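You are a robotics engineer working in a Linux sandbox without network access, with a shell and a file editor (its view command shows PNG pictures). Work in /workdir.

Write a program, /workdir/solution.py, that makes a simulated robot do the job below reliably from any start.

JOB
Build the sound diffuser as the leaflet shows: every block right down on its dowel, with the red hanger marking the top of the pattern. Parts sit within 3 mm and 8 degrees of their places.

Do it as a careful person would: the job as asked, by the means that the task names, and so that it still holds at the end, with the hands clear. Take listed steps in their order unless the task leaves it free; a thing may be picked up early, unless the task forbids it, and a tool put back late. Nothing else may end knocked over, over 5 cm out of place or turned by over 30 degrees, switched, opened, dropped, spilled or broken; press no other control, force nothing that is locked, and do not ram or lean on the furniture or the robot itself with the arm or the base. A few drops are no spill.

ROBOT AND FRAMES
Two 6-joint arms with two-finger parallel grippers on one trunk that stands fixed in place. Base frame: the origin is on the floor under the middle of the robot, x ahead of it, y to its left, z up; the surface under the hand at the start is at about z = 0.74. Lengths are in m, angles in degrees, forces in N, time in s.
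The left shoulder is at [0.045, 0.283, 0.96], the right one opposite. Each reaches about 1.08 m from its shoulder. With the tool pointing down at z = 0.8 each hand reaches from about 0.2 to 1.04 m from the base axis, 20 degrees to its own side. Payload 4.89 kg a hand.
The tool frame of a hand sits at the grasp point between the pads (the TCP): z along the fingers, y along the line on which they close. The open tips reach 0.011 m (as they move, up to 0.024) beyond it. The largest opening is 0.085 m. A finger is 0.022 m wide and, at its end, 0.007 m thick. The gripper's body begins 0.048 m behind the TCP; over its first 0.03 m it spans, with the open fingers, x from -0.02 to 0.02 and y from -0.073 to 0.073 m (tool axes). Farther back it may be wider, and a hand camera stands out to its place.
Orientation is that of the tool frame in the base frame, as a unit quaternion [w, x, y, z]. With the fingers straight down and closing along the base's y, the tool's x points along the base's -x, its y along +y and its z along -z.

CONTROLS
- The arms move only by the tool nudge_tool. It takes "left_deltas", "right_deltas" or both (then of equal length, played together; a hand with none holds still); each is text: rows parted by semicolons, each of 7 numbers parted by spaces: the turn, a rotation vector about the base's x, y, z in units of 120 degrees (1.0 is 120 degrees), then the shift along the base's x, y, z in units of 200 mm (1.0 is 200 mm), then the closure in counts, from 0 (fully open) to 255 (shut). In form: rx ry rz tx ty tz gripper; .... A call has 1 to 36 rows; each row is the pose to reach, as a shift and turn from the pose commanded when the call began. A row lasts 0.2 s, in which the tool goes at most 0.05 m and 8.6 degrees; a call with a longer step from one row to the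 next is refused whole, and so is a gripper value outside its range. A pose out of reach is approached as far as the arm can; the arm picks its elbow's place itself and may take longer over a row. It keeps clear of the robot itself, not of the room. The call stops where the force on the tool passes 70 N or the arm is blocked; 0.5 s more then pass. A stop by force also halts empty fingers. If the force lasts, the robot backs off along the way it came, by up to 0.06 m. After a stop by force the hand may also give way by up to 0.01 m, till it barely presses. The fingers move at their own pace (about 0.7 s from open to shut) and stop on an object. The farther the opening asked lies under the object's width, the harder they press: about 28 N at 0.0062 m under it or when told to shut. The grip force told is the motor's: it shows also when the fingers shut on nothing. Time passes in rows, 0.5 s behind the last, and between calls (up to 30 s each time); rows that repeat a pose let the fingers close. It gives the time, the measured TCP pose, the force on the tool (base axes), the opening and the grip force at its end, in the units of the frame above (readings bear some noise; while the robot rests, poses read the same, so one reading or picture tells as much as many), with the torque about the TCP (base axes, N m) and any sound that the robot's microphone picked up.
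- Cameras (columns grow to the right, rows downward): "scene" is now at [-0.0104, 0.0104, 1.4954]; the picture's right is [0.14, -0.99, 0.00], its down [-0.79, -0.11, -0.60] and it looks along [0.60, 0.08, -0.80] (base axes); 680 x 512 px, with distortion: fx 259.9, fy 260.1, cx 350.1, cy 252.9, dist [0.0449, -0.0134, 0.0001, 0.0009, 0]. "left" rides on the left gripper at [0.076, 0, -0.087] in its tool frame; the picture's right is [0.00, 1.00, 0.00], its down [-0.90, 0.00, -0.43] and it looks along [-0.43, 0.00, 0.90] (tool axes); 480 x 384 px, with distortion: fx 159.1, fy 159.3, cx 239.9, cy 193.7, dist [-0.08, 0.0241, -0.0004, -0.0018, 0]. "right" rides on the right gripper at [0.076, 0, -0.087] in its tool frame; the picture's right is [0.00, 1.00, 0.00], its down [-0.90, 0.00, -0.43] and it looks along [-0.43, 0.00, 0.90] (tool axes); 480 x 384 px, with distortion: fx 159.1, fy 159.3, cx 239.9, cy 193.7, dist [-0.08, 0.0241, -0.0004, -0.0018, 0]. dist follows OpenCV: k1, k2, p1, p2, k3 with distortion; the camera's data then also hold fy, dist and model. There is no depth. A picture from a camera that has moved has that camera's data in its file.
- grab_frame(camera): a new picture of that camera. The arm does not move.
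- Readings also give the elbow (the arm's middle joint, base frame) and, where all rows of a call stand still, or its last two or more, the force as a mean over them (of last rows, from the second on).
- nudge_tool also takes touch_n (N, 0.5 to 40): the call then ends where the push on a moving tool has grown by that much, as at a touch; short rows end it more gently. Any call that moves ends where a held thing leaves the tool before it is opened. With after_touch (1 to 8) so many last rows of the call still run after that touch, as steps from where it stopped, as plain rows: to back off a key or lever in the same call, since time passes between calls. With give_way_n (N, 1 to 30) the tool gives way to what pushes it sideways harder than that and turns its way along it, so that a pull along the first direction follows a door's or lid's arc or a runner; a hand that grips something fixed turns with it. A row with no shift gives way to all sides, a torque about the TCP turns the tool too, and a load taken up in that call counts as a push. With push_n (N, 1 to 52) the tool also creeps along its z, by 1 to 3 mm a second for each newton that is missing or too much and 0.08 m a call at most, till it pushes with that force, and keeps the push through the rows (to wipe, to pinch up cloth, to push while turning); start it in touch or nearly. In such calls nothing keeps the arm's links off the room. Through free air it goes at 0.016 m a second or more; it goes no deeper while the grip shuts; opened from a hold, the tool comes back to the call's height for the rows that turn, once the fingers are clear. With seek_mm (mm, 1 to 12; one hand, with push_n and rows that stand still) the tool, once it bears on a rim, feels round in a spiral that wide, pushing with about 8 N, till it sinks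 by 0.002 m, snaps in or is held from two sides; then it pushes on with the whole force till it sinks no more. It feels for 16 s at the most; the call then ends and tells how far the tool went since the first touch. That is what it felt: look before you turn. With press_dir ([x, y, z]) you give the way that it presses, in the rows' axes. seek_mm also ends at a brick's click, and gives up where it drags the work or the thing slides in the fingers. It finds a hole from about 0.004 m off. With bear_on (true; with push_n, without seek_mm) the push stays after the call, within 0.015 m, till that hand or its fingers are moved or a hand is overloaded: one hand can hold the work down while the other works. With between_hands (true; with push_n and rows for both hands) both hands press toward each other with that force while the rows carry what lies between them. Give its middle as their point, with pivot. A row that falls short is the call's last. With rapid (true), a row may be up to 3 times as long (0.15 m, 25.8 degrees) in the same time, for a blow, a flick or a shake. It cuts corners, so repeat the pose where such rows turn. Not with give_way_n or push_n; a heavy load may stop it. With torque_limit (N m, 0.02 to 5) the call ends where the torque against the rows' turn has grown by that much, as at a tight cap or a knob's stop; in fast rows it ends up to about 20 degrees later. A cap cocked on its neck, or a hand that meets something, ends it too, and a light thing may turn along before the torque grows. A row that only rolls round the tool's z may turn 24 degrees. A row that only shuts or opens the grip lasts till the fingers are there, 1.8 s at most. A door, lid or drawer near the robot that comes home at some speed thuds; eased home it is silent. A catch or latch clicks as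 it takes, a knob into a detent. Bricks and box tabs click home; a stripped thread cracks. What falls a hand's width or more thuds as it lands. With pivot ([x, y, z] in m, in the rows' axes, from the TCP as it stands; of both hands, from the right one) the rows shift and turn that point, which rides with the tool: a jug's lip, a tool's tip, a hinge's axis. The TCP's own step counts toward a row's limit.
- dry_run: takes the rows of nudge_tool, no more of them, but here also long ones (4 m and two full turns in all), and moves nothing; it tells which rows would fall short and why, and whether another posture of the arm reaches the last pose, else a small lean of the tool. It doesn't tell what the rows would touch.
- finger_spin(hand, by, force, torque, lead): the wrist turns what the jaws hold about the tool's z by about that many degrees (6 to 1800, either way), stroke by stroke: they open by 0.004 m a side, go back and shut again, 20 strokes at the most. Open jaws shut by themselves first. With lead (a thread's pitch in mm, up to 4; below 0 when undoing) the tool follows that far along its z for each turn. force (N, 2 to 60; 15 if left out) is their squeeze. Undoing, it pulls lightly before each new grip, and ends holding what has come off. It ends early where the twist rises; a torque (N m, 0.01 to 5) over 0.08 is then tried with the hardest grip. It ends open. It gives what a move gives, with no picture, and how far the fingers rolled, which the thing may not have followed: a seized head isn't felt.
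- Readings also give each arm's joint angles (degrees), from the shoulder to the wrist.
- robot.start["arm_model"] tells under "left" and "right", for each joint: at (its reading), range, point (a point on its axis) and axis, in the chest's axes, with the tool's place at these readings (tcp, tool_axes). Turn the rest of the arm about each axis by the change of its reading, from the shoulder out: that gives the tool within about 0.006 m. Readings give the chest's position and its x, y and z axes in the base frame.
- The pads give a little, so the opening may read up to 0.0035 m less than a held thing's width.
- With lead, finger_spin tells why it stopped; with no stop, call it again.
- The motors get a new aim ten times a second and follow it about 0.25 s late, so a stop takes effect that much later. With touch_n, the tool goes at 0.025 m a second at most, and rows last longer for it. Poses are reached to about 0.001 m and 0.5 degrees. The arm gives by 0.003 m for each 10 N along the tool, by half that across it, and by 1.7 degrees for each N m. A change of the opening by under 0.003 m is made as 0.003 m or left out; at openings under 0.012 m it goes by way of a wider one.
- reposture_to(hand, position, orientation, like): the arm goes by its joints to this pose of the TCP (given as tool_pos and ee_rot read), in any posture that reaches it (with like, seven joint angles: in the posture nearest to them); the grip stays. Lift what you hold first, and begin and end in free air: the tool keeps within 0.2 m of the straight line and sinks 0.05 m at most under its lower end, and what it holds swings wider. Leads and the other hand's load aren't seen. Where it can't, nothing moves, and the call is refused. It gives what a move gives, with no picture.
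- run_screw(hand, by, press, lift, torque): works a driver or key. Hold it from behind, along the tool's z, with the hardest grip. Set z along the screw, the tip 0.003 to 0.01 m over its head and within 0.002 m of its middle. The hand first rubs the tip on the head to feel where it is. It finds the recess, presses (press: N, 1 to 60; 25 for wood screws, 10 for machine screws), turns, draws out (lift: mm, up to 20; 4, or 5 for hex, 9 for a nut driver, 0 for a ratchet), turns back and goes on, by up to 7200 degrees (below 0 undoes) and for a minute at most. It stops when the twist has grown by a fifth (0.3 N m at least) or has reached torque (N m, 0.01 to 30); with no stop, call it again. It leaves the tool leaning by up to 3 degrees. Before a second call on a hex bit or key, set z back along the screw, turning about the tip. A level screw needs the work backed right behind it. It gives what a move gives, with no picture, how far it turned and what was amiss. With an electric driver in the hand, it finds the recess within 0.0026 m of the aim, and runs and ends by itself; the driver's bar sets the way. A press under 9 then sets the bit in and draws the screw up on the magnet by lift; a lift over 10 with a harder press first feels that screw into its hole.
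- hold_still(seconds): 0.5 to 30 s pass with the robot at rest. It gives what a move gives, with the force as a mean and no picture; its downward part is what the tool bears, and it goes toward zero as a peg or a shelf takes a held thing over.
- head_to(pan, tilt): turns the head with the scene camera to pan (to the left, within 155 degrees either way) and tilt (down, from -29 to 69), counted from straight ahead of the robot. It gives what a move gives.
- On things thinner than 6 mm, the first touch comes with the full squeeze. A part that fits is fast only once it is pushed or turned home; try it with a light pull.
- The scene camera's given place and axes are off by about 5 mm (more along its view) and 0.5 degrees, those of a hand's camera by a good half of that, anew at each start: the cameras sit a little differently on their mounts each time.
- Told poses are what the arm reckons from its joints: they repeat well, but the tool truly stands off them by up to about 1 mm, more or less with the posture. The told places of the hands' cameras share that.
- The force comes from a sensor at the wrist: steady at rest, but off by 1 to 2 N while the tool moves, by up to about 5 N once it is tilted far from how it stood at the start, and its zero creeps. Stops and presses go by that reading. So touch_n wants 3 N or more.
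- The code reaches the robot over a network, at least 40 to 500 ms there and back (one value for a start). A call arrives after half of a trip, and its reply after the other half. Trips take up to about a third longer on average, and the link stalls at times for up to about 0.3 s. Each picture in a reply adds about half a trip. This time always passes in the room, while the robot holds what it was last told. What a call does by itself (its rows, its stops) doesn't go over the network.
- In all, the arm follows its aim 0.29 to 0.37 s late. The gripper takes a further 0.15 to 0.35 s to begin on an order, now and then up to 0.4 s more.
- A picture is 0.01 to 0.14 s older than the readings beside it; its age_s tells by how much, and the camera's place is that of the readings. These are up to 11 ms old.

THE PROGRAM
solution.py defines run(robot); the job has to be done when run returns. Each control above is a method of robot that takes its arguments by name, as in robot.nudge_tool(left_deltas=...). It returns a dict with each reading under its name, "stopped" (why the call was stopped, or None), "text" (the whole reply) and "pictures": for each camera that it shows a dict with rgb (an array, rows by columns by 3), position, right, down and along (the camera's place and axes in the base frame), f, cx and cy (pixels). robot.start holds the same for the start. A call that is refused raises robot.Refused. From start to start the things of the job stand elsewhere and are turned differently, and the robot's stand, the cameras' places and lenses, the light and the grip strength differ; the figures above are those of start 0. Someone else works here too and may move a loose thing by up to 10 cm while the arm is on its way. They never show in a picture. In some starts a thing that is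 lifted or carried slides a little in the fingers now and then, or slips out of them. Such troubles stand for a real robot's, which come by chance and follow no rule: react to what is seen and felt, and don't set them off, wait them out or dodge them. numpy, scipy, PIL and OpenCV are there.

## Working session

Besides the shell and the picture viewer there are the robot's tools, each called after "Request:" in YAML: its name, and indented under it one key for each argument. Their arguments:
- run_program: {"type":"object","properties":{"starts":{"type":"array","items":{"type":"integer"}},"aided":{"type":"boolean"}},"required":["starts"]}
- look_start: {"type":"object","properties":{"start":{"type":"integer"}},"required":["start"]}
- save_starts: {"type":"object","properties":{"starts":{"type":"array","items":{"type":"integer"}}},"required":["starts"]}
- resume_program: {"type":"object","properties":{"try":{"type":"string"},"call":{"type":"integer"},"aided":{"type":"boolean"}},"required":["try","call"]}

Start 0 reads:
clock: 0.0
left_tool_pos: [0.508, 0.2367, 1.0307]
left_ee_rot: [0.0, 0.0, 1.0, 0.0]
left_contact_force: [0.0, 0.0, 0.0]
left_ft_torque: [0.0, 0.0, 0.0]
left_finger_gap: 0.0853
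left_gripper_force: 0.1
left_joint angles: [6.1, -1.4, 0.0, 108.1, 106.6, 90.0, 6.2]
left_elbow: [0.049, 0.414, 1.3849]
right_tool_pos: [0.5369, -0.1613, 1.0445]
right_ee_rot: [0.0, 0.0, 1.0, 0.0]
right_contact_force: [0.0, 0.0, 0.0]
right_ft_torque: [0.0, 0.0, 0.0]
right_finger_gap: 0.0853
right_gripper_force: 0.0
right_joint angles: [14.1, 6.2, 0.0, 98.0, 104.2, 90.0, 14.2]
right_elbow: [0.1032, -0.402, 1.3829]
chest position: [-0.0001, 0.0, 0.96]
chest axes: [[1.0, 0.0, 0.0], [0.0, 1.0, 0.0], [0.0, 0.0, 1.0]]
head pan, tilt: [7.8, 53.0]
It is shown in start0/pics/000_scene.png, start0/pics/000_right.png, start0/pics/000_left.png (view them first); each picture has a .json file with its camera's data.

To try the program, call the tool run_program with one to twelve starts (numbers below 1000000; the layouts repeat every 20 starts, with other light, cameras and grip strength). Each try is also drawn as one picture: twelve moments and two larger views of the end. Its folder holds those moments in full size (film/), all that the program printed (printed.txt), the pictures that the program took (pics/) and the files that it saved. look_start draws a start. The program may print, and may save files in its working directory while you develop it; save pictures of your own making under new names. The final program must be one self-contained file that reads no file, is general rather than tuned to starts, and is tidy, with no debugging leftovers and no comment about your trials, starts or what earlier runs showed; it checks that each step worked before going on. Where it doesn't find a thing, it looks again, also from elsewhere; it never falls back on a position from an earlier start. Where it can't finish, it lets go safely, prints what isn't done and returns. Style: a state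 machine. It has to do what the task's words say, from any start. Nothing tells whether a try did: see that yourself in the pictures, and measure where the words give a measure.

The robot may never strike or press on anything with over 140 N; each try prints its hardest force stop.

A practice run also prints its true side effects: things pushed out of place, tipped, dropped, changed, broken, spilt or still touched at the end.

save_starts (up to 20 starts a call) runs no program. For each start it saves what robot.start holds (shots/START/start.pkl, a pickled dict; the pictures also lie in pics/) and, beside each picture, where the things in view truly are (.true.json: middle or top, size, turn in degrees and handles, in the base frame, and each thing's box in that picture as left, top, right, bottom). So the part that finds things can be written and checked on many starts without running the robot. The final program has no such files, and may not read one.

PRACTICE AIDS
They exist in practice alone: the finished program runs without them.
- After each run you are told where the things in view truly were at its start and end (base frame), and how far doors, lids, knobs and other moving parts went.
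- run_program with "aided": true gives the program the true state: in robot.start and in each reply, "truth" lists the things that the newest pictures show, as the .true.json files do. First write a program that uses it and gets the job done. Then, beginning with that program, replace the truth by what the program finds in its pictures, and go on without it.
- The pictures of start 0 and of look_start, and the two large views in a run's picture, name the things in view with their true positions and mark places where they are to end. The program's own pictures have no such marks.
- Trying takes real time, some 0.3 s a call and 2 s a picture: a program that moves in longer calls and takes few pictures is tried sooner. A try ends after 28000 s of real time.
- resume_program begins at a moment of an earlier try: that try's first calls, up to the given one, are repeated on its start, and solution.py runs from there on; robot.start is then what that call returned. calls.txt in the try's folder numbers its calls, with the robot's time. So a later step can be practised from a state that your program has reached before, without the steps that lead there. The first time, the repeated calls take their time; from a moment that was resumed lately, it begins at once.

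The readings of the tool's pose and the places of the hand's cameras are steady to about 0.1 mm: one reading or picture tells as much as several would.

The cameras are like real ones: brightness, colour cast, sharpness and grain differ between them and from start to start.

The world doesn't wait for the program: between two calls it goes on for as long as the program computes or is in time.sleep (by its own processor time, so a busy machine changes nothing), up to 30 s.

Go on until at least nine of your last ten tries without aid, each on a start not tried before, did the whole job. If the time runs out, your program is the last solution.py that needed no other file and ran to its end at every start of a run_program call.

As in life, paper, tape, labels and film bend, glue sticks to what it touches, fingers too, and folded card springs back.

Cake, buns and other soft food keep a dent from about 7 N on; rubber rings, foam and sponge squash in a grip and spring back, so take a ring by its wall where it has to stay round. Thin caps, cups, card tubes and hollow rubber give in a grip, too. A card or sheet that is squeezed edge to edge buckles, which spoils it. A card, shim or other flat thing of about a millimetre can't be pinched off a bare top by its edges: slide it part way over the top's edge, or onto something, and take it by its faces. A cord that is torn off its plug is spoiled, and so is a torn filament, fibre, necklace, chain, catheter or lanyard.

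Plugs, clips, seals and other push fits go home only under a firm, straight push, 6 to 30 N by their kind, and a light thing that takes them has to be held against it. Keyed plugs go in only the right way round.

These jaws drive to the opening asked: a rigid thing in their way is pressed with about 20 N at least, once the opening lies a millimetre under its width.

```bash
cd /workdir; ls -laR . | head -50; cat start0/pics/*.json; nproc; free -g; python3 -c "import cv2, scipy, numpy; print(cv2.__version__, scipy.__version__, numpy.__version__)"
```

```text
.:
total 16
drwxr-xr-x  4 agent agent 4096 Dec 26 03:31 .
drwxr-xr-x 22 root  root  4096 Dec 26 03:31 ..
drwxr-xr-x  2 agent agent 4096 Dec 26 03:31 pics
drwxr-xr-x  3 agent agent 4096 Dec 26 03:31 start0

./pics:
total 8
drwxr-xr-x 2 agent agent 4096 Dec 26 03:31 .
drwxr-xr-x 4 agent agent 4096 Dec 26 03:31 ..

./start0:
total 12
drwxr-xr-x 3 agent agent 4096 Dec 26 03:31 .
drwxr-xr-x 4 agent agent 4096 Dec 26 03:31 ..
drwxr-xr-x 2 agent agent 4096 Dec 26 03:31 pics

./start0/pics:
total 1140
drwxr-xr-x 2 agent agent   4096 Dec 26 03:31 .
drwxr-xr-x 3 agent agent   4096 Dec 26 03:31 ..
-rw-r--r-- 1 agent agent    273 Jan  1  1970 000_left.json
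-rw-r--r-- 1 agent agent 307688 Jan  1  1970 000_left.png
-rw-r--r-- 1 agent agent    274 Jan  1  1970 000_right.json
-rw-r--r-- 1 agent agent 288520 Jan  1  1970 000_right.png
-rw-r--r-- 1 agent agent    277 Jan  1  1970 000_scene.json
-rw-r--r-- 1 agent agent 543222 Jan  1  1970 000_scene.png
{"position": [0.432, 0.2359, 1.1178], "right": [-0.0012, 1.0, -0.0003], "down": [0.9023, 0.0012, 0.4311], "along": [0.4311, 0.0002, -0.9023], "f": 159.1, "cx": 239.9, "cy": 193.7, "fy": 159.3, "dist": [-0.08, 0.0241, -0.0004, -0.0018, 0], "model": "radial", "age_s": 0.091}{"position": [0.4604, -0.1621, 1.1306], "right": [-0.0005, 1.0, 0.0007], "down": [0.9023, 0.0002, 0.4312], "along": [0.4312, 0.0009, -0.9023], "f": 159.1, "cx": 239.9, "cy": 193.7, "fy": 159.3, "dist": [-0.08, 0.0241, -0.0004, -0.0018, 0], "model": "radial", "age_s": 0.102}{"position": [-0.0104, 0.0104, 1.4954], "right": [0.1359, -0.9907, 0.0], "down": [-0.7908, -0.1085, -0.6024], "along": [0.5968, 0.0819, -0.7982], "f": 259.9, "cx": 350.1, "cy": 252.9, "fy": 260.1, "dist": [0.0449, -0.0134, 0.0001, 0.0009, 0], "model": "radial", "age_s": 0.084}2
               total        used        free      shared  buff/cache   available
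Mem:               3           0           3           0           0           3
Swap:              0           0           0
4.12.0 1.16.1 2.3.5
```

View /workdir/start0/pics/000_scene.png

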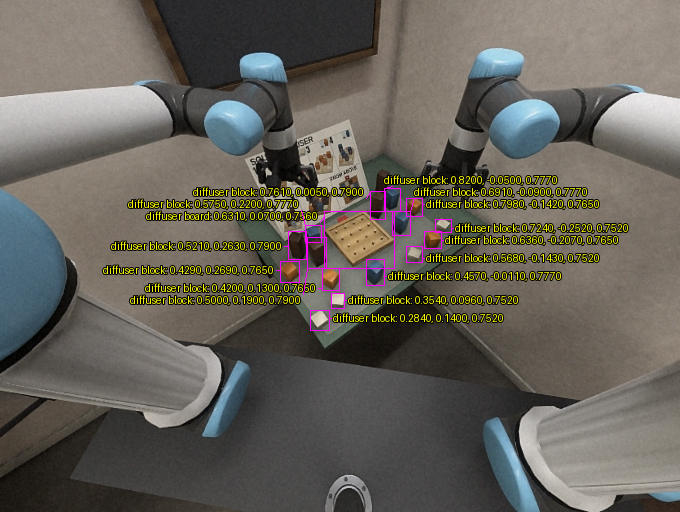

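View /workdir/start0/pics/000_left.png

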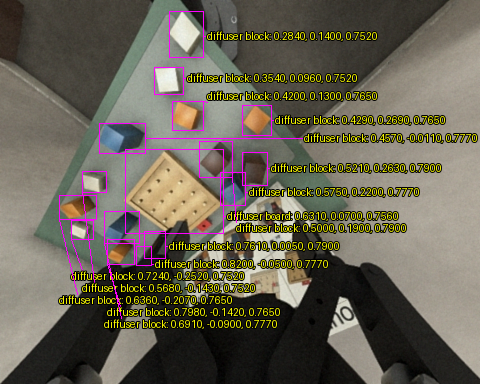

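View /workdir/start0/pics/000_right.png

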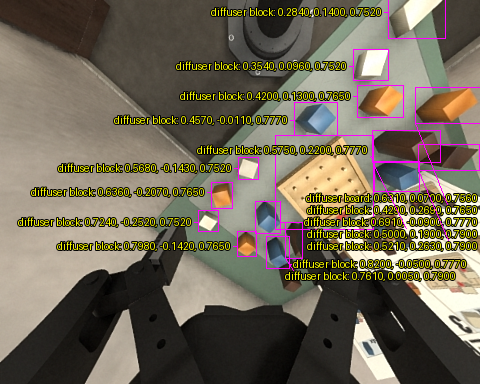

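Request:
save_starts:
  starts: [0,1,2,3,4,5,6,7,8,9,10,11,12,13,14,15,16,17,18,19]

```text
shots/0: start.pkl, pics/000_scene.true.json, pics/000_right.true.json, pics/000_left.true.json
shots/1: start.pkl, pics/000_scene.true.json, pics/000_right.true.json, pics/000_left.true.json
shots/2: start.pkl, pics/000_scene.true.json, pics/000_right.true.json, pics/000_left.true.json
shots/3: start.pkl, pics/000_scene.true.json, pics/000_right.true.json, pics/000_left.true.json
shots/4: start.pkl, pics/000_scene.true.json, pics/000_right.true.json, pics/000_left.true.json
shots/5: start.pkl, pics/000_scene.true.json, pics/000_right.true.json, pics/000_left.true.json
shots/6: start.pkl, pics/000_scene.true.json, pics/000_right.true.json, pics/000_left.true.json
shots/7: start.pkl, pics/000_scene.true.json, pics/000_right.true.json, pics/000_left.true.json
shots/8: start.pkl, pics/000_scene.true.json, pics/000_right.true.json, pics/000_left.true.json
shots/9: start.pkl, pics/000_scene.true.json, pics/000_right.true.json, pics/000_left.true.json
shots/10: start.pkl, pics/000_scene.true.json, pics/000_right.true.json, pics/000_left.true.json
shots/11: start.pkl, pics/000_scene.true.json, pics/000_right.true.json, pics/000_left.true.json
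shots/12: start.pkl, pics/000_scene.true.json, pics/000_right.true.json, pics/000_left.true.json
shots/13: start.pkl, pics/000_scene.true.json, pics/000_right.true.json, pics/000_left.true.json
shots/14: start.pkl, pics/000_scene.true.json, pics/000_right.true.json, pics/000_left.true.json
shots/15: start.pkl, pics/000_scene.true.json, pics/000_right.true.json, pics/000_left.true.json
shots/16: start.pkl, pics/000_scene.true.json, pics/000_right.true.json, pics/000_left.true.json
shots/17: start.pkl, pics/000_scene.true.json, pics/000_right.true.json, pics/000_left.true.json
shots/18: start.pkl, pics/000_scene.true.json, pics/000_right.true.json, pics/000_left.true.json
shots/19: start.pkl, pics/000_scene.true.json, pics/000_right.true.json, pics/000_left.true.json
```

```bash
cd /workdir; ls -la shots/0 shots/0/pics; cat shots/0/pics/000_scene.true.json; python3 -c "
import pickle
d=pickle.load(open('shots/0/start.pkl','rb'))
for k,v in d.items():
    if k=='pictures':
        for c,p in v.items():
            print(c,{a:(b if a!='rgb' else b.shape) for a,b in p.items()})
    else: print(k,repr(v))
"; pip list 2>/dev/null
```

```text
shots/0:
total 2120
drwxr-xr-x  3 agent agent    4096 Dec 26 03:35 .
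drwxr-xr-x 22 agent agent    4096 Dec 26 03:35 ..
drwxr-xr-x  2 agent agent    4096 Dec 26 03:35 pics
-rw-r--r--  1 agent agent 2155460 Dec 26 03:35 start.pkl

shots/0/pics:
total 1140
drwxr-xr-x 2 agent agent   4096 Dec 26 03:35 .
drwxr-xr-x 3 agent agent   4096 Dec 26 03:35 ..
-rw-r--r-- 1 agent agent    273 Jan  1  1970 000_left.json
-rw-r--r-- 1 agent agent 297568 Jan  1  1970 000_left.png
-rw-r--r-- 1 agent agent   2795 Jan  1  1970 000_left.true.json
-rw-r--r-- 1 agent agent    274 Jan  1  1970 000_right.json
-rw-r--r-- 1 agent agent 275585 Jan  1  1970 000_right.png
-rw-r--r-- 1 agent agent   2800 Jan  1  1970 000_right.true.json
-rw-r--r-- 1 agent agent    277 Jan  1  1970 000_scene.json
-rw-r--r-- 1 agent agent 553781 Jan  1  1970 000_scene.png
-rw-r--r-- 1 agent agent   2805 Jan  1  1970 000_scene.true.json
{"time_s": 0.0, "things": [{"name": "diffuser board", "centre": [0.631, 0.07, 0.756], "size": [0.185, 0.213, 0.033], "yaw": -47.0, "tilt": 0, "foot_top_z": [0.74, 0.773], "box": [324, 211, 394, 268]}, {"name": "diffuser block", "centre": [0.354, 0.096, 0.752], "size": [0.039, 0.039, 0.025], "yaw": -179.0, "tilt": 0, "foot_top_z": [0.74, 0.765], "box": [331, 293, 344, 308]}, {"name": "diffuser block", "centre": [0.724, -0.252, 0.752], "size": [0.039, 0.039, 0.025], "yaw": 57.0, "tilt": 0, "foot_top_z": [0.74, 0.765], "box": [435, 219, 451, 232]}, {"name": "diffuser block", "centre": [0.568, -0.143, 0.752], "size": [0.039, 0.039, 0.025], "yaw": 162.0, "tilt": 0, "foot_top_z": [0.74, 0.765], "box": [406, 246, 422, 262]}, {"name": "diffuser block", "centre": [0.284, 0.14, 0.752], "size": [0.039, 0.039, 0.025], "yaw": 45.0, "tilt": 0, "foot_top_z": [0.74, 0.765], "box": [310, 310, 329, 330]}, {"name": "diffuser block", "centre": [0.636, -0.207, 0.765], "size": [0.039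, 0.039, 0.05], "yaw": -77.0, "tilt": 0, "foot_top_z": [0.74, 0.79], "box": [424, 231, 441, 248]}, {"name": "diffuser block", "centre": [0.42, 0.13, 0.765], "size": [0.039, 0.039, 0.05], "yaw": 156.0, "tilt": 0, "foot_top_z": [0.74, 0.79], "box": [322, 268, 339, 290]}, {"name": "diffuser block", "centre": [0.798, -0.142, 0.765], "size": [0.039, 0.039, 0.05], "yaw": -42.0, "tilt": 0, "foot_top_z": [0.74, 0.79], "box": [406, 198, 422, 216]}, {"name": "diffuser block", "centre": [0.429, 0.269, 0.765], "size": [0.039, 0.039, 0.05], "yaw": -127.0, "tilt": 0, "foot_top_z": [0.74, 0.79], "box": [280, 261, 299, 282]}, {"name": "diffuser block", "centre": [0.457, -0.011, 0.777], "size": [0.039, 0.039, 0.075], "yaw": -37.0, "tilt": 0, "foot_top_z": [0.74, 0.815], "box": [366, 259, 384, 285]}, {"name": "diffuser block", "centre": [0.691, -0.09, 0.777], "size": [0.039, 0.039, 0.075], "yaw": -127.0, "tilt": 0, "foot_top_z": [0.74, 0.815], "box": [392, 211, 410, 235]}, {"name": "diffuser block", "centre": [0.82, -0.05, 0.777], "size": [0.039, 0.039, 0.075], "yaw": -51.0, "tilt": 0, "foot_top_z": [0.74, 0.815], "box": [384, 188, 400, 211]}, {"name": "diffuser block", "centre": [0.575, 0.22, 0.777], "size": [0.039, 0.039, 0.075], "yaw": -56.0, "tilt": 0, "foot_top_z": [0.74, 0.815], "box": [305, 225, 321, 242]}, {"name": "diffuser block", "centre": [0.5, 0.19, 0.79], "size": [0.039, 0.039, 0.1], "yaw": -46.0, "tilt": 0, "foot_top_z": [0.74, 0.84], "box": [307, 237, 326, 268]}, {"name": "diffuser block", "centre": [0.521, 0.263, 0.79], "size": [0.039, 0.039, 0.1], "yaw": -99.0, "tilt": 0, "foot_top_z": [0.74, 0.84], "box": [288, 231, 306, 259]}, {"name": "diffuser block", "centre": [0.761, 0.005, 0.79], "size": [0.039, 0.039, 0.1], "yaw": -112.0, "tilt": 0, "foot_top_z": [0.74, 0.84], "box":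 [370, 191, 385, 219]}]}stopped None
text 'clock: 0.0\nleft_tool_pos: [0.508, 0.2367, 1.0307]\nleft_ee_rot: [0.0, 0.0, 1.0, 0.0]\nleft_contact_force: [0.0, 0.0, 0.0]\nleft_ft_torque: [0.0, 0.0, 0.0]\nleft_finger_gap: 0.0853\nleft_gripper_force: 0.1\nleft_joint angles: [6.1, -1.4, 0.0, 108.1, 106.6, 90.0, 6.2]\nleft_elbow: [0.049, 0.414, 1.3849]\nright_tool_pos: [0.5369, -0.1613, 1.0445]\nright_ee_rot: [0.0, 0.0, 1.0, 0.0]\nright_contact_force: [0.0, 0.0, 0.0]\nright_ft_torque: [0.0, 0.0, 0.0]\nright_finger_gap: 0.0853\nright_gripper_force: 0.0\nright_joint angles: [14.1, 6.2, 0.0, 98.0, 104.2, 90.0, 14.2]\nright_elbow: [0.1032, -0.402, 1.3829]\nchest position: [-0.0001, 0.0, 0.96]\nchest axes: [[1.0, 0.0, 0.0], [0.0, 1.0, 0.0], [0.0, 0.0, 1.0]]\nhead pan, tilt: [7.8, 53.0]'
clock 0.0
left_tool_pos [0.508, 0.2367, 1.0307]
left_ee_rot [0.0, 0.0, 1.0, 0.0]
left_contact_force [0.0, 0.0, 0.0]
left_ft_torque [0.0, 0.0, 0.0]
left_finger_gap 0.0853
left_gripper_force 0.1
left_joint angles [6.1, -1.4, 0.0, 108.1, 106.6, 90.0, 6.2]
left_elbow [0.049, 0.414, 1.3849]
right_tool_pos [0.5369, -0.1613, 1.0445]
right_ee_rot [0.0, 0.0, 1.0, 0.0]
right_contact_force [0.0, 0.0, 0.0]
right_ft_torque [0.0, 0.0, 0.0]
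right_finger_gap 0.0853
right_gripper_force 0.0
right_joint angles [14.1, 6.2, 0.0, 98.0, 104.2, 90.0, 14.2]
right_elbow [0.1032, -0.402, 1.3829]
chest position [-0.0001, 0.0, 0.96]
chest axes [[1.0, 0.0, 0.0], [0.0, 1.0, 0.0], [0.0, 0.0, 1.0]]
head pan, tilt [7.8, 53.0]
scene {'position': array([-0.0104,  0.0104,  1.4954]), 'right': array([ 0.1359, -0.9907,  0.    ]), 'down': array([-0.7908, -0.1085, -0.6024]), 'along': array([ 0.5968,  0.0819, -0.7982]), 'f': 259.9, 'cx': 350.1, 'cy': 252.9, 'fy': 260.1, 'dist': array([ 0.0449, -0.0134,  0.0001,  0.0009,  0.    ]), 'model': 'radial', 'age_s': 0.084, 'rgb': (512, 680, 3)}
right {'position': array([ 0.4604, -0.1621,  1.1306]), 'right': array([-5.e-04,  1.e+00,  7.e-04]), 'down': array([9.023e-01, 2.000e-04, 4.312e-01]), 'along': array([ 4.312e-01,  9.000e-04, -9.023e-01]), 'f': 159.1, 'cx': 239.9, 'cy': 193.7, 'fy': 159.3, 'dist': array([-0.08  ,  0.0241, -0.0004, -0.0018,  0.    ]), 'model': 'radial', 'age_s': 0.102, 'rgb': (384, 480, 3)}
left {'position': array([0.432 , 0.2359, 1.1178]), 'right': array([-1.2e-03,  1.0e+00, -3.0e-04]), 'down': array([0.9023, 0.0012, 0.4311]), 'along': array([ 4.311e-01,  2.000e-04, -9.023e-01]), 'f': 159.1, 'cx': 239.9, 'cy': 193.7, 'fy': 159.3, 'dist': array([-0.08  ,  0.0241, -0.0004, -0.0018,  0.    ]), 'model': 'radial', 'age_s': 0.091, 'rgb': (384, 480, 3)}
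arm_model {'left': {'at': [6.14, -1.43, 0.0, 108.07, 106.63, 89.96, 6.16], 'range': [[-170.0, 170.0], [-95.0, 112.0], [0.0, 0.0], [2.0, 164.0], [-66.0, 273.0], [-170.0, 170.0], [-175.0, 175.0]], 'point': [[0.06, 0.42, 0.0], [0.0452, 0.2828, 0.0], [0.0452, 0.2828, 0.0], [0.0487, 0.4142, 0.4249], [0.4222, 0.374, 0.3126], [0.4086, 0.2477, 0.3126], [0.508, 0.237, 0.2126]], 'axis': [[0.0, 0.0, -1.0], [0.1069, 0.9943, 0.0], [0.0, 0.0, 0.0], [0.1069, 0.9943, 0.0], [-0.1069, -0.9943, 0.0], [0.9943, -0.1069, -0.0002], [0.0002, 0.0007, 1.0]], 'slides': [False, False, False, False, False, False, False], 'tcp': [0.5079, 0.2369, 0.0706], 'tool_axes': [[-1.0, -0.0004, 0.0002], [-0.0004, 1.0, -0.0007], [-0.0002, -0.0007, -1.0]]}, 'right': {'at': [14.15, 6.16, 0.0, 98.02, 104.19, 89.97, 14.18], 'range': [[-170.0, 170.0], [-95.0, 112.0], [0.0, 0.0], [2.0, 164.0], [-66.0, 273.0], [-170.0, 170.0], [-175.0, 175.0]], 'point': [[0.06, -0.42, 0.0], [0.0263, -0.2862, 0.0], [0.0263, -0.2862, 0.0], [0.1025, -0.4021, 0.4225], [0.4711, -0.3092, 0.3265], [0.44, -0.186, 0.3265], [0.537, -0.1615, 0.2265]], 'axis': [[0.0, 0.0, 1.0], [-0.2445, 0.9697, 0.0], [0.0, 0.0, 0.0], [-0.2445, 0.9697, 0.0], [0.2445, -0.9697, 0.0], [-0.9697, -0.2445, -0.0002], [0.0, 0.0006, -1.0]], 'slides': [False, False, False, False, False, False, False], 'tcp': [0.537, -0.1614, 0.0845], 'tool_axes': [[-1.0, 0.0005, 0.0], [0.0005, 1.0, 0.0006], [0.0, 0.0006, -1.0]]}}
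```

```bash
cd /workdir; python3 -c "
import json,collections
for s in range(20):
    th={}
    for c in ['scene','left','right']:
        for t in json.load(open(f'shots/{s}/pics/000_{c}.true.json'))['things']:
            th[(t['name'],tuple(t['centre']))]=t
    th=list(th.values())
    b=[t for t in th if t['name']=='diffuser board']
    bl=[t for t in th if t['name']=='diffuser block']
    print(s,[(x['centre'],x['size'],x['yaw'],x['foot_top_z']) for x in b],dict(collections.Counter((tuple(t['size']),t['tilt']) for t in bl)),[t['name'] for t in th if 'diffuser b' not in t['name']])
    import numpy as np
    P=np.array([t['centre'] for t in bl]); D=np.linalg.norm(P[:,None,:2]-P[None,:,:2],axis=2)+np.eye(len(P))
    print('   ',P.min(0),P.max(0),D.min())
"
python3 -c "
import cv2, numpy as np
for k in range(4):
    ims=[]
    for s in range(k*5,k*5+5):
        a=cv2.imread(f'shots/{s}/pics/000_scene.png')[90:380,170:530]
        a=cv2.resize(a,(477,384))
        ims.append(np.hstack([a,cv2.imread(f'shots/{s}/pics/000_left.png'),cv2.imread(f'shots/{s}/pics/000_right.png')]))
    cv2.imwrite(f'pics/m{k}.png',np.vstack(ims))
"
```

```text
0 [([0.631, 0.07, 0.756], [0.185, 0.213, 0.033], -47.0, [0.74, 0.773])] {((0.039, 0.039, 0.025), 0): 4, ((0.039, 0.039, 0.05), 0): 4, ((0.039, 0.039, 0.075), 0): 4, ((0.039, 0.039, 0.1), 0): 3} []
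    [ 0.284 -0.252  0.752] [0.82  0.269 0.79 ] 0.06902897942168922
1 [([0.648, -0.039, 0.756], [0.185, 0.213, 0.033], -49.0, [0.74, 0.773])] {((0.039, 0.039, 0.025), 0): 4, ((0.039, 0.039, 0.05), 0): 4, ((0.039, 0.039, 0.075), 0): 4, ((0.039, 0.039, 0.1), 0): 3} []
    [ 0.304 -0.364  0.752] [0.923 0.171 0.79 ] 0.07121797525905944
2 [([0.692, -0.001, 0.756], [0.185, 0.213, 0.033], -45.0, [0.74, 0.773])] {((0.039, 0.039, 0.025), 0): 4, ((0.039, 0.039, 0.05), 0): 4, ((0.039, 0.039, 0.075), 0): 4, ((0.039, 0.039, 0.1), 0): 3} []
    [ 0.358 -0.314  0.752] [0.851 0.262 0.79 ] 0.06044005294504625
3 [([0.765, -0.005, 0.756], [0.185, 0.213, 0.033], -41.0, [0.74, 0.773])] {((0.039, 0.039, 0.025), 0): 4, ((0.039, 0.039, 0.05), 0): 4, ((0.039, 0.039, 0.075), 0): 4, ((0.039, 0.039, 0.1), 0): 3} []
    [ 0.498 -0.309  0.752] [0.93  0.223 0.79 ] 0.06573431371817913
4 [([0.647, 0.014, 0.756], [0.185, 0.213, 0.033], -47.0, [0.74, 0.773])] {((0.039, 0.039, 0.025), 0): 4, ((0.039, 0.039, 0.05), 0): 4, ((0.039, 0.039, 0.075), 0): 4, ((0.039, 0.039, 0.1), 0): 3} []
    [ 0.35  -0.324  0.752] [0.861 0.205 0.79 ] 0.06228964600958972
5 [([0.692, -0.001, 0.756], [0.185, 0.213, 0.033], -45.0, [0.74, 0.773])] {((0.039, 0.039, 0.025), 0): 4, ((0.039, 0.039, 0.05), 0): 4, ((0.039, 0.039, 0.075), 0): 4, ((0.039, 0.039, 0.1), 0): 3} []
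    [ 0.445 -0.31   0.752] [0.9   0.207 0.79 ] 0.059464274989274035
6 [([0.601, -0.069, 0.756], [0.185, 0.213, 0.033], -48.0, [0.74, 0.773])] {((0.039, 0.039, 0.025), 0): 4, ((0.039, 0.039, 0.05), 0): 4, ((0.039, 0.039, 0.075), 0): 4, ((0.039, 0.039, 0.1), 0): 3} []
    [ 0.306 -0.397  0.752] [0.816 0.179 0.79 ] 0.06630987860040162
7 [([0.674, -0.043, 0.756], [0.185, 0.213, 0.033], -44.0, [0.74, 0.773])] {((0.039, 0.039, 0.025), 0): 4, ((0.039, 0.039, 0.05), 0): 4, ((0.039, 0.039, 0.075), 0): 4, ((0.039, 0.039, 0.1), 0): 3} []
    [ 0.376 -0.287  0.752] [0.878 0.244 0.79 ] 0.07240165743959176
8 [([0.644, 0.017, 0.756], [0.185, 0.213, 0.033], -45.0, [0.74, 0.773])] {((0.039, 0.039, 0.025), 0): 4, ((0.039, 0.039, 0.05), 0): 4, ((0.039, 0.039, 0.075), 0): 4, ((0.039, 0.039, 0.1), 0): 3} []
    [ 0.368 -0.305  0.752] [0.964 0.317 0.79 ] 0.071028163428319
9 [([0.63, 0.009, 0.756], [0.185, 0.213, 0.033], -42.0, [0.74, 0.773])] {((0.039, 0.039, 0.025), 0): 4, ((0.039, 0.039, 0.05), 0): 4, ((0.039, 0.039, 0.075), 0): 4, ((0.039, 0.039, 0.1), 0): 3} []
    [ 0.322 -0.361  0.752] [0.8   0.163 0.79 ] 0.06742403132415033
10 [([0.627, 0.027, 0.756], [0.185, 0.213, 0.033], -43.0, [0.74, 0.773])] {((0.039, 0.039, 0.025), 0): 4, ((0.039, 0.039, 0.05), 0): 4, ((0.039, 0.039, 0.075), 0): 4, ((0.039, 0.039, 0.1), 0): 3} []
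    [ 0.322 -0.303  0.752] [0.785 0.209 0.79 ] 0.06122091146005588
11 [([0.601, -0.009, 0.756], [0.185, 0.213, 0.033], -135.0, [0.74, 0.773])] {((0.039, 0.039, 0.025), 0): 4, ((0.039, 0.039, 0.05), 0): 4, ((0.039, 0.039, 0.075), 0): 4, ((0.039, 0.039, 0.1), 0): 3} []
    [ 0.351 -0.303  0.752] [0.841 0.278 0.79 ] 0.061619802012015536
12 [([0.587, 0.022, 0.756], [0.185, 0.213, 0.033], -43.0, [0.74, 0.773])] {((0.039, 0.039, 0.025), 0): 4, ((0.039, 0.039, 0.05), 0): 4, ((0.039, 0.039, 0.075), 0): 4, ((0.039, 0.039, 0.1), 0): 3} []
    [ 0.265 -0.237  0.752] [0.792 0.315 0.79 ] 0.06370243323453192
13 [([0.63, 0.064, 0.756], [0.185, 0.213, 0.033], -44.0, [0.74, 0.773])] {((0.039, 0.039, 0.025), 0): 4, ((0.039, 0.039, 0.05), 0): 4, ((0.039, 0.039, 0.075), 0): 4, ((0.039, 0.039, 0.1), 0): 3} []
    [ 0.36  -0.255  0.752] [0.902 0.293 0.79 ] 0.07211102550927981
14 [([0.607, -0.057, 0.756], [0.185, 0.213, 0.033], -48.0, [0.74, 0.773])] {((0.039, 0.039, 0.025), 0): 4, ((0.039, 0.039, 0.05), 0): 4, ((0.039, 0.039, 0.075), 0): 4, ((0.039, 0.039, 0.1), 0): 3} []
    [ 0.363 -0.398  0.752] [0.818 0.264 0.79 ] 0.070178344238091
15 [([0.576, 0.04, 0.756], [0.185, 0.213, 0.033], -45.0, [0.74, 0.773])] {((0.039, 0.039, 0.025), 0): 4, ((0.039, 0.039, 0.05), 0): 4, ((0.039, 0.039, 0.075), 0): 4, ((0.039, 0.039, 0.1), 0): 3} []
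    [ 0.27  -0.258  0.752] [0.829 0.225 0.79 ] 0.06325345840347392
16 [([0.627, 0.002, 0.756], [0.185, 0.213, 0.033], -46.0, [0.74, 0.773])] {((0.039, 0.039, 0.025), 0): 4, ((0.039, 0.039, 0.05), 0): 4, ((0.039, 0.039, 0.075), 0): 4, ((0.039, 0.039, 0.1), 0): 3} []
    [ 0.331 -0.298  0.752] [0.796 0.22  0.79 ] 0.07310950690573695
17 [([0.597, 0.046, 0.756], [0.185, 0.213, 0.033], -44.0, [0.74, 0.773])] {((0.039, 0.039, 0.025), 0): 4, ((0.039, 0.039, 0.05), 0): 4, ((0.039, 0.039, 0.075), 0): 4, ((0.039, 0.039, 0.1), 0): 3} []
    [ 0.276 -0.292  0.752] [0.866 0.253 0.79 ] 0.07306161783043132
18 [([0.632, -0.005, 0.756], [0.185, 0.213, 0.033], -44.0, [0.74, 0.773])] {((0.039, 0.039, 0.025), 0): 4, ((0.039, 0.039, 0.05), 0): 4, ((0.039, 0.039, 0.075), 0): 4, ((0.039, 0.039, 0.1), 0): 3} []
    [ 0.308 -0.307  0.752] [0.836 0.202 0.79 ] 0.06363961030678922
19 [([0.573, -0.048, 0.756], [0.185, 0.213, 0.033], -46.0, [0.74, 0.773])] {((0.039, 0.039, 0.025), 0): 4, ((0.039, 0.039, 0.05), 0): 4, ((0.039, 0.039, 0.075), 0): 4, ((0.039, 0.039, 0.1), 0): 3} []
    [ 0.302 -0.253  0.752] [0.916 0.181 0.79 ] 0.06212889826803622
```

View /workdir/pics/m0.png

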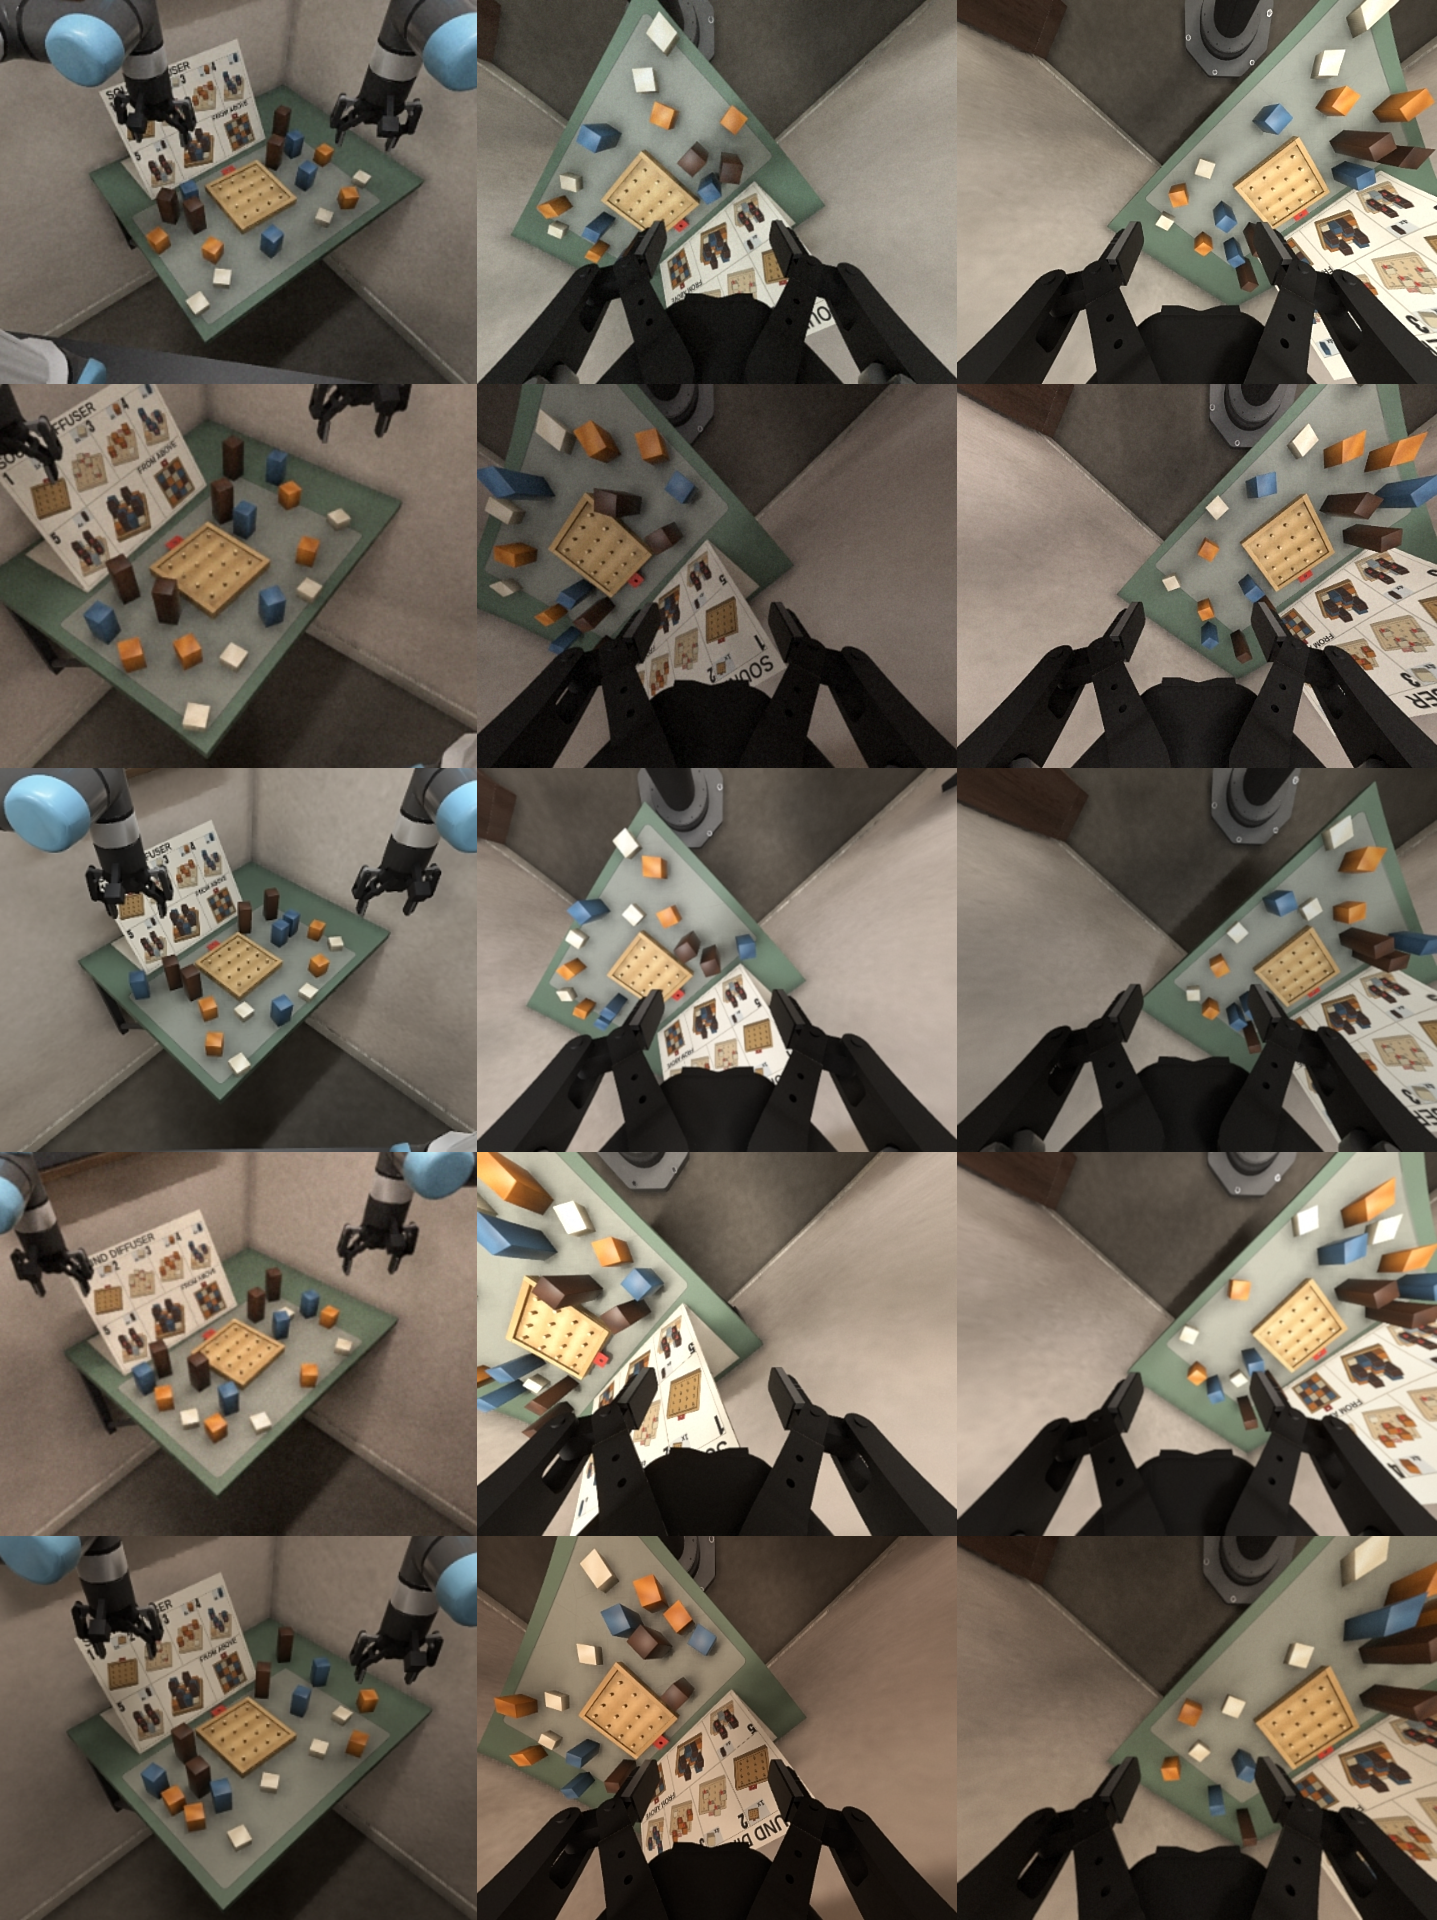

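View /workdir/pics/m2.png

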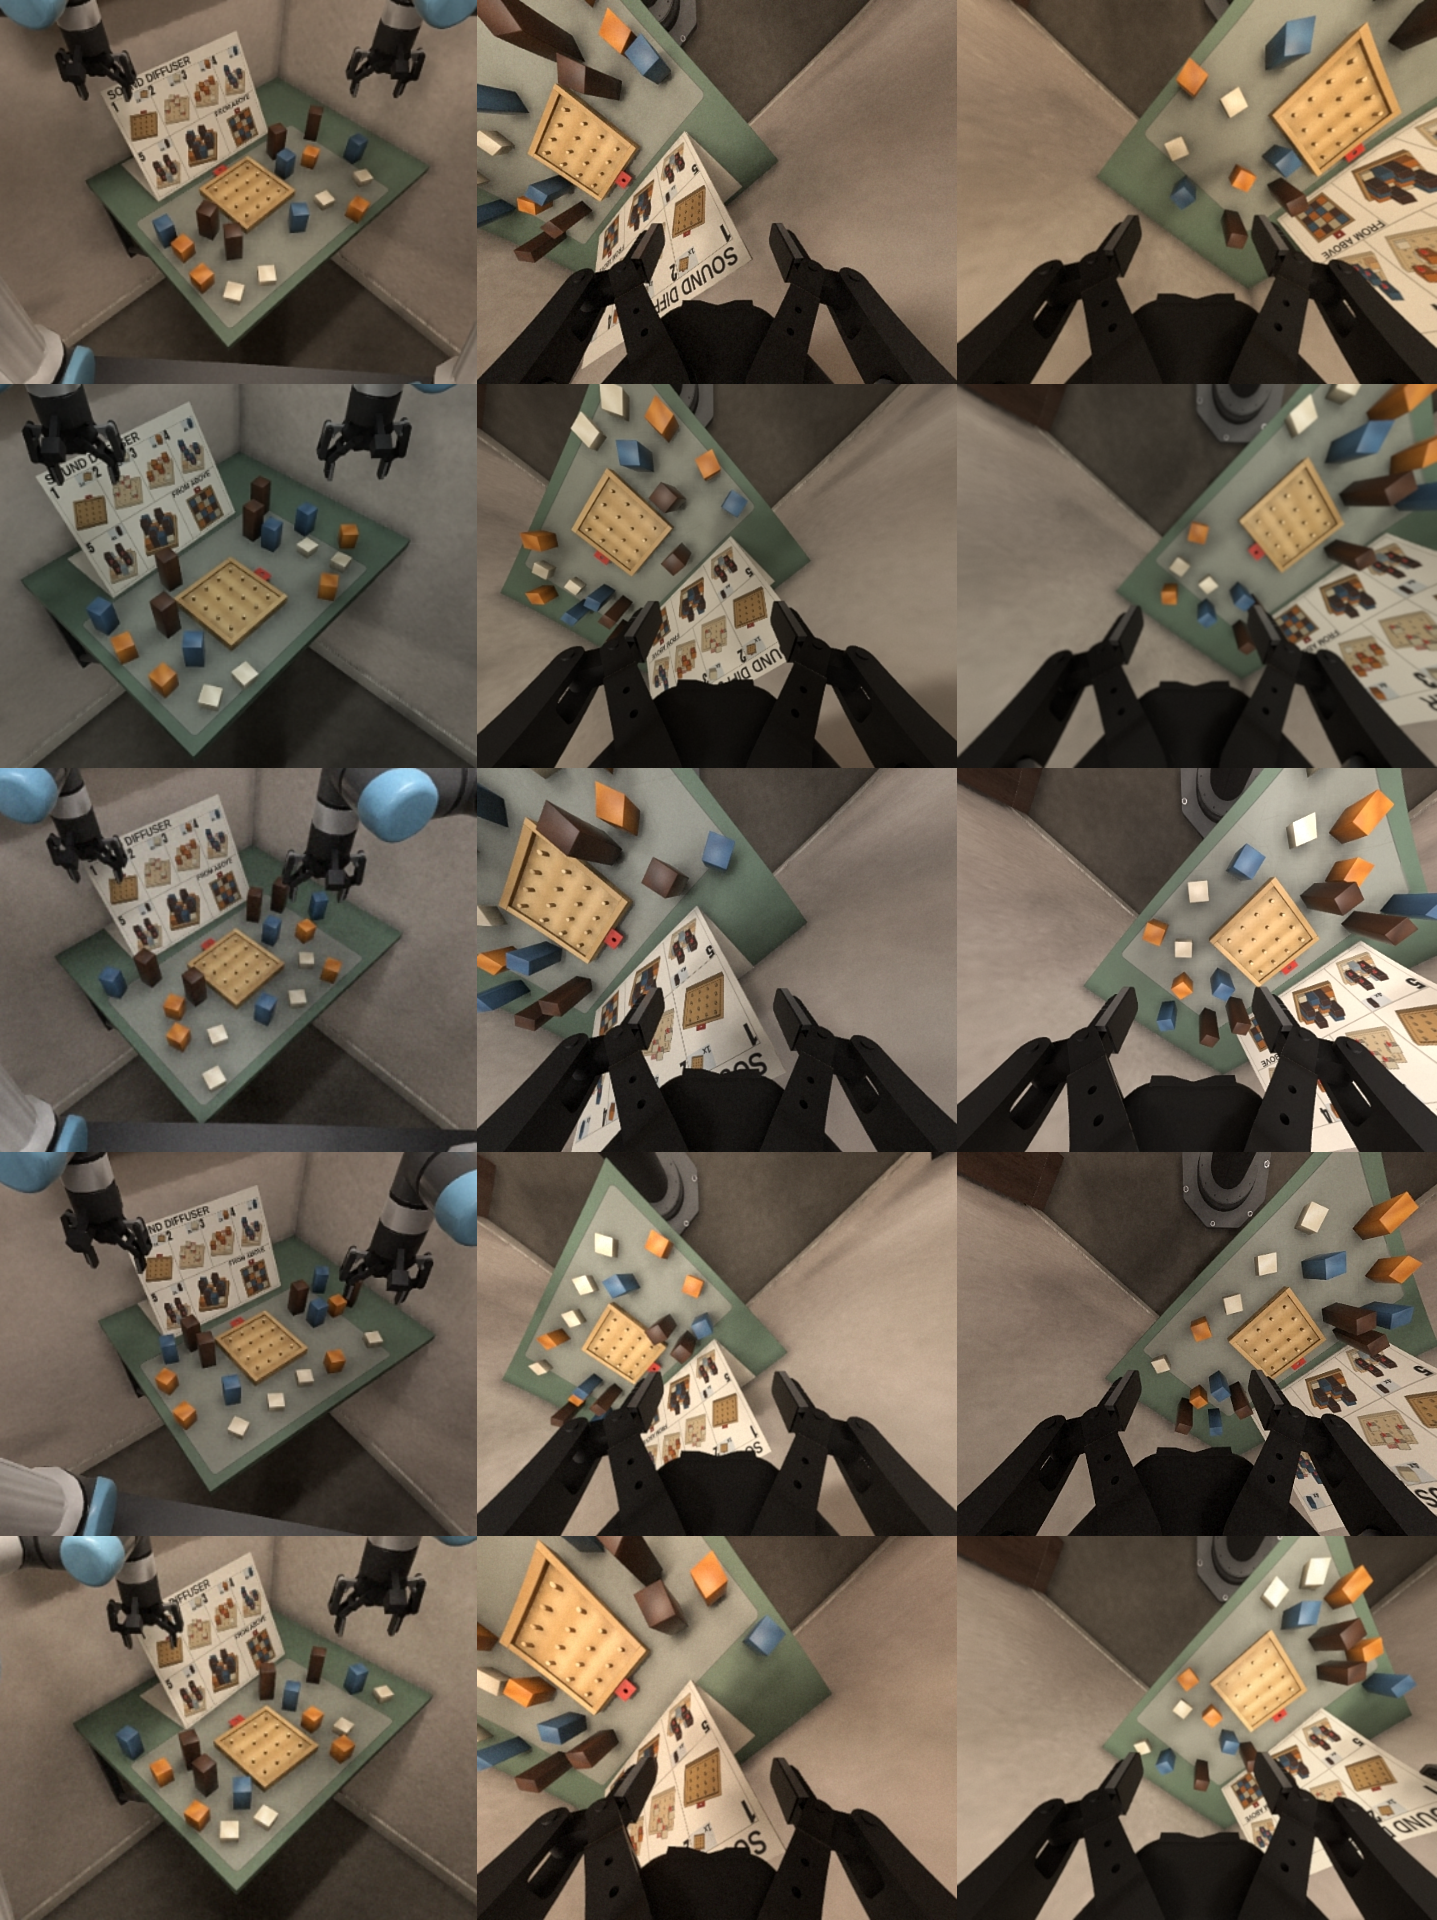

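```bash
cd /workdir; python3 -c "
import cv2, numpy as np
ims=[]
for s in range(20):
    a=cv2.imread(f'shots/{s}/pics/000_scene.png')[90:380,160:540]
    cv2.putText(a,str(s),(5,280),0,0.8,(0,255,255),2)
    ims.append(a)
cv2.imwrite('pics/all.png',np.vstack([np.hstack(ims[i*5:i*5+5]) for i in range(4)]))
"
```

```text
(no output)
```

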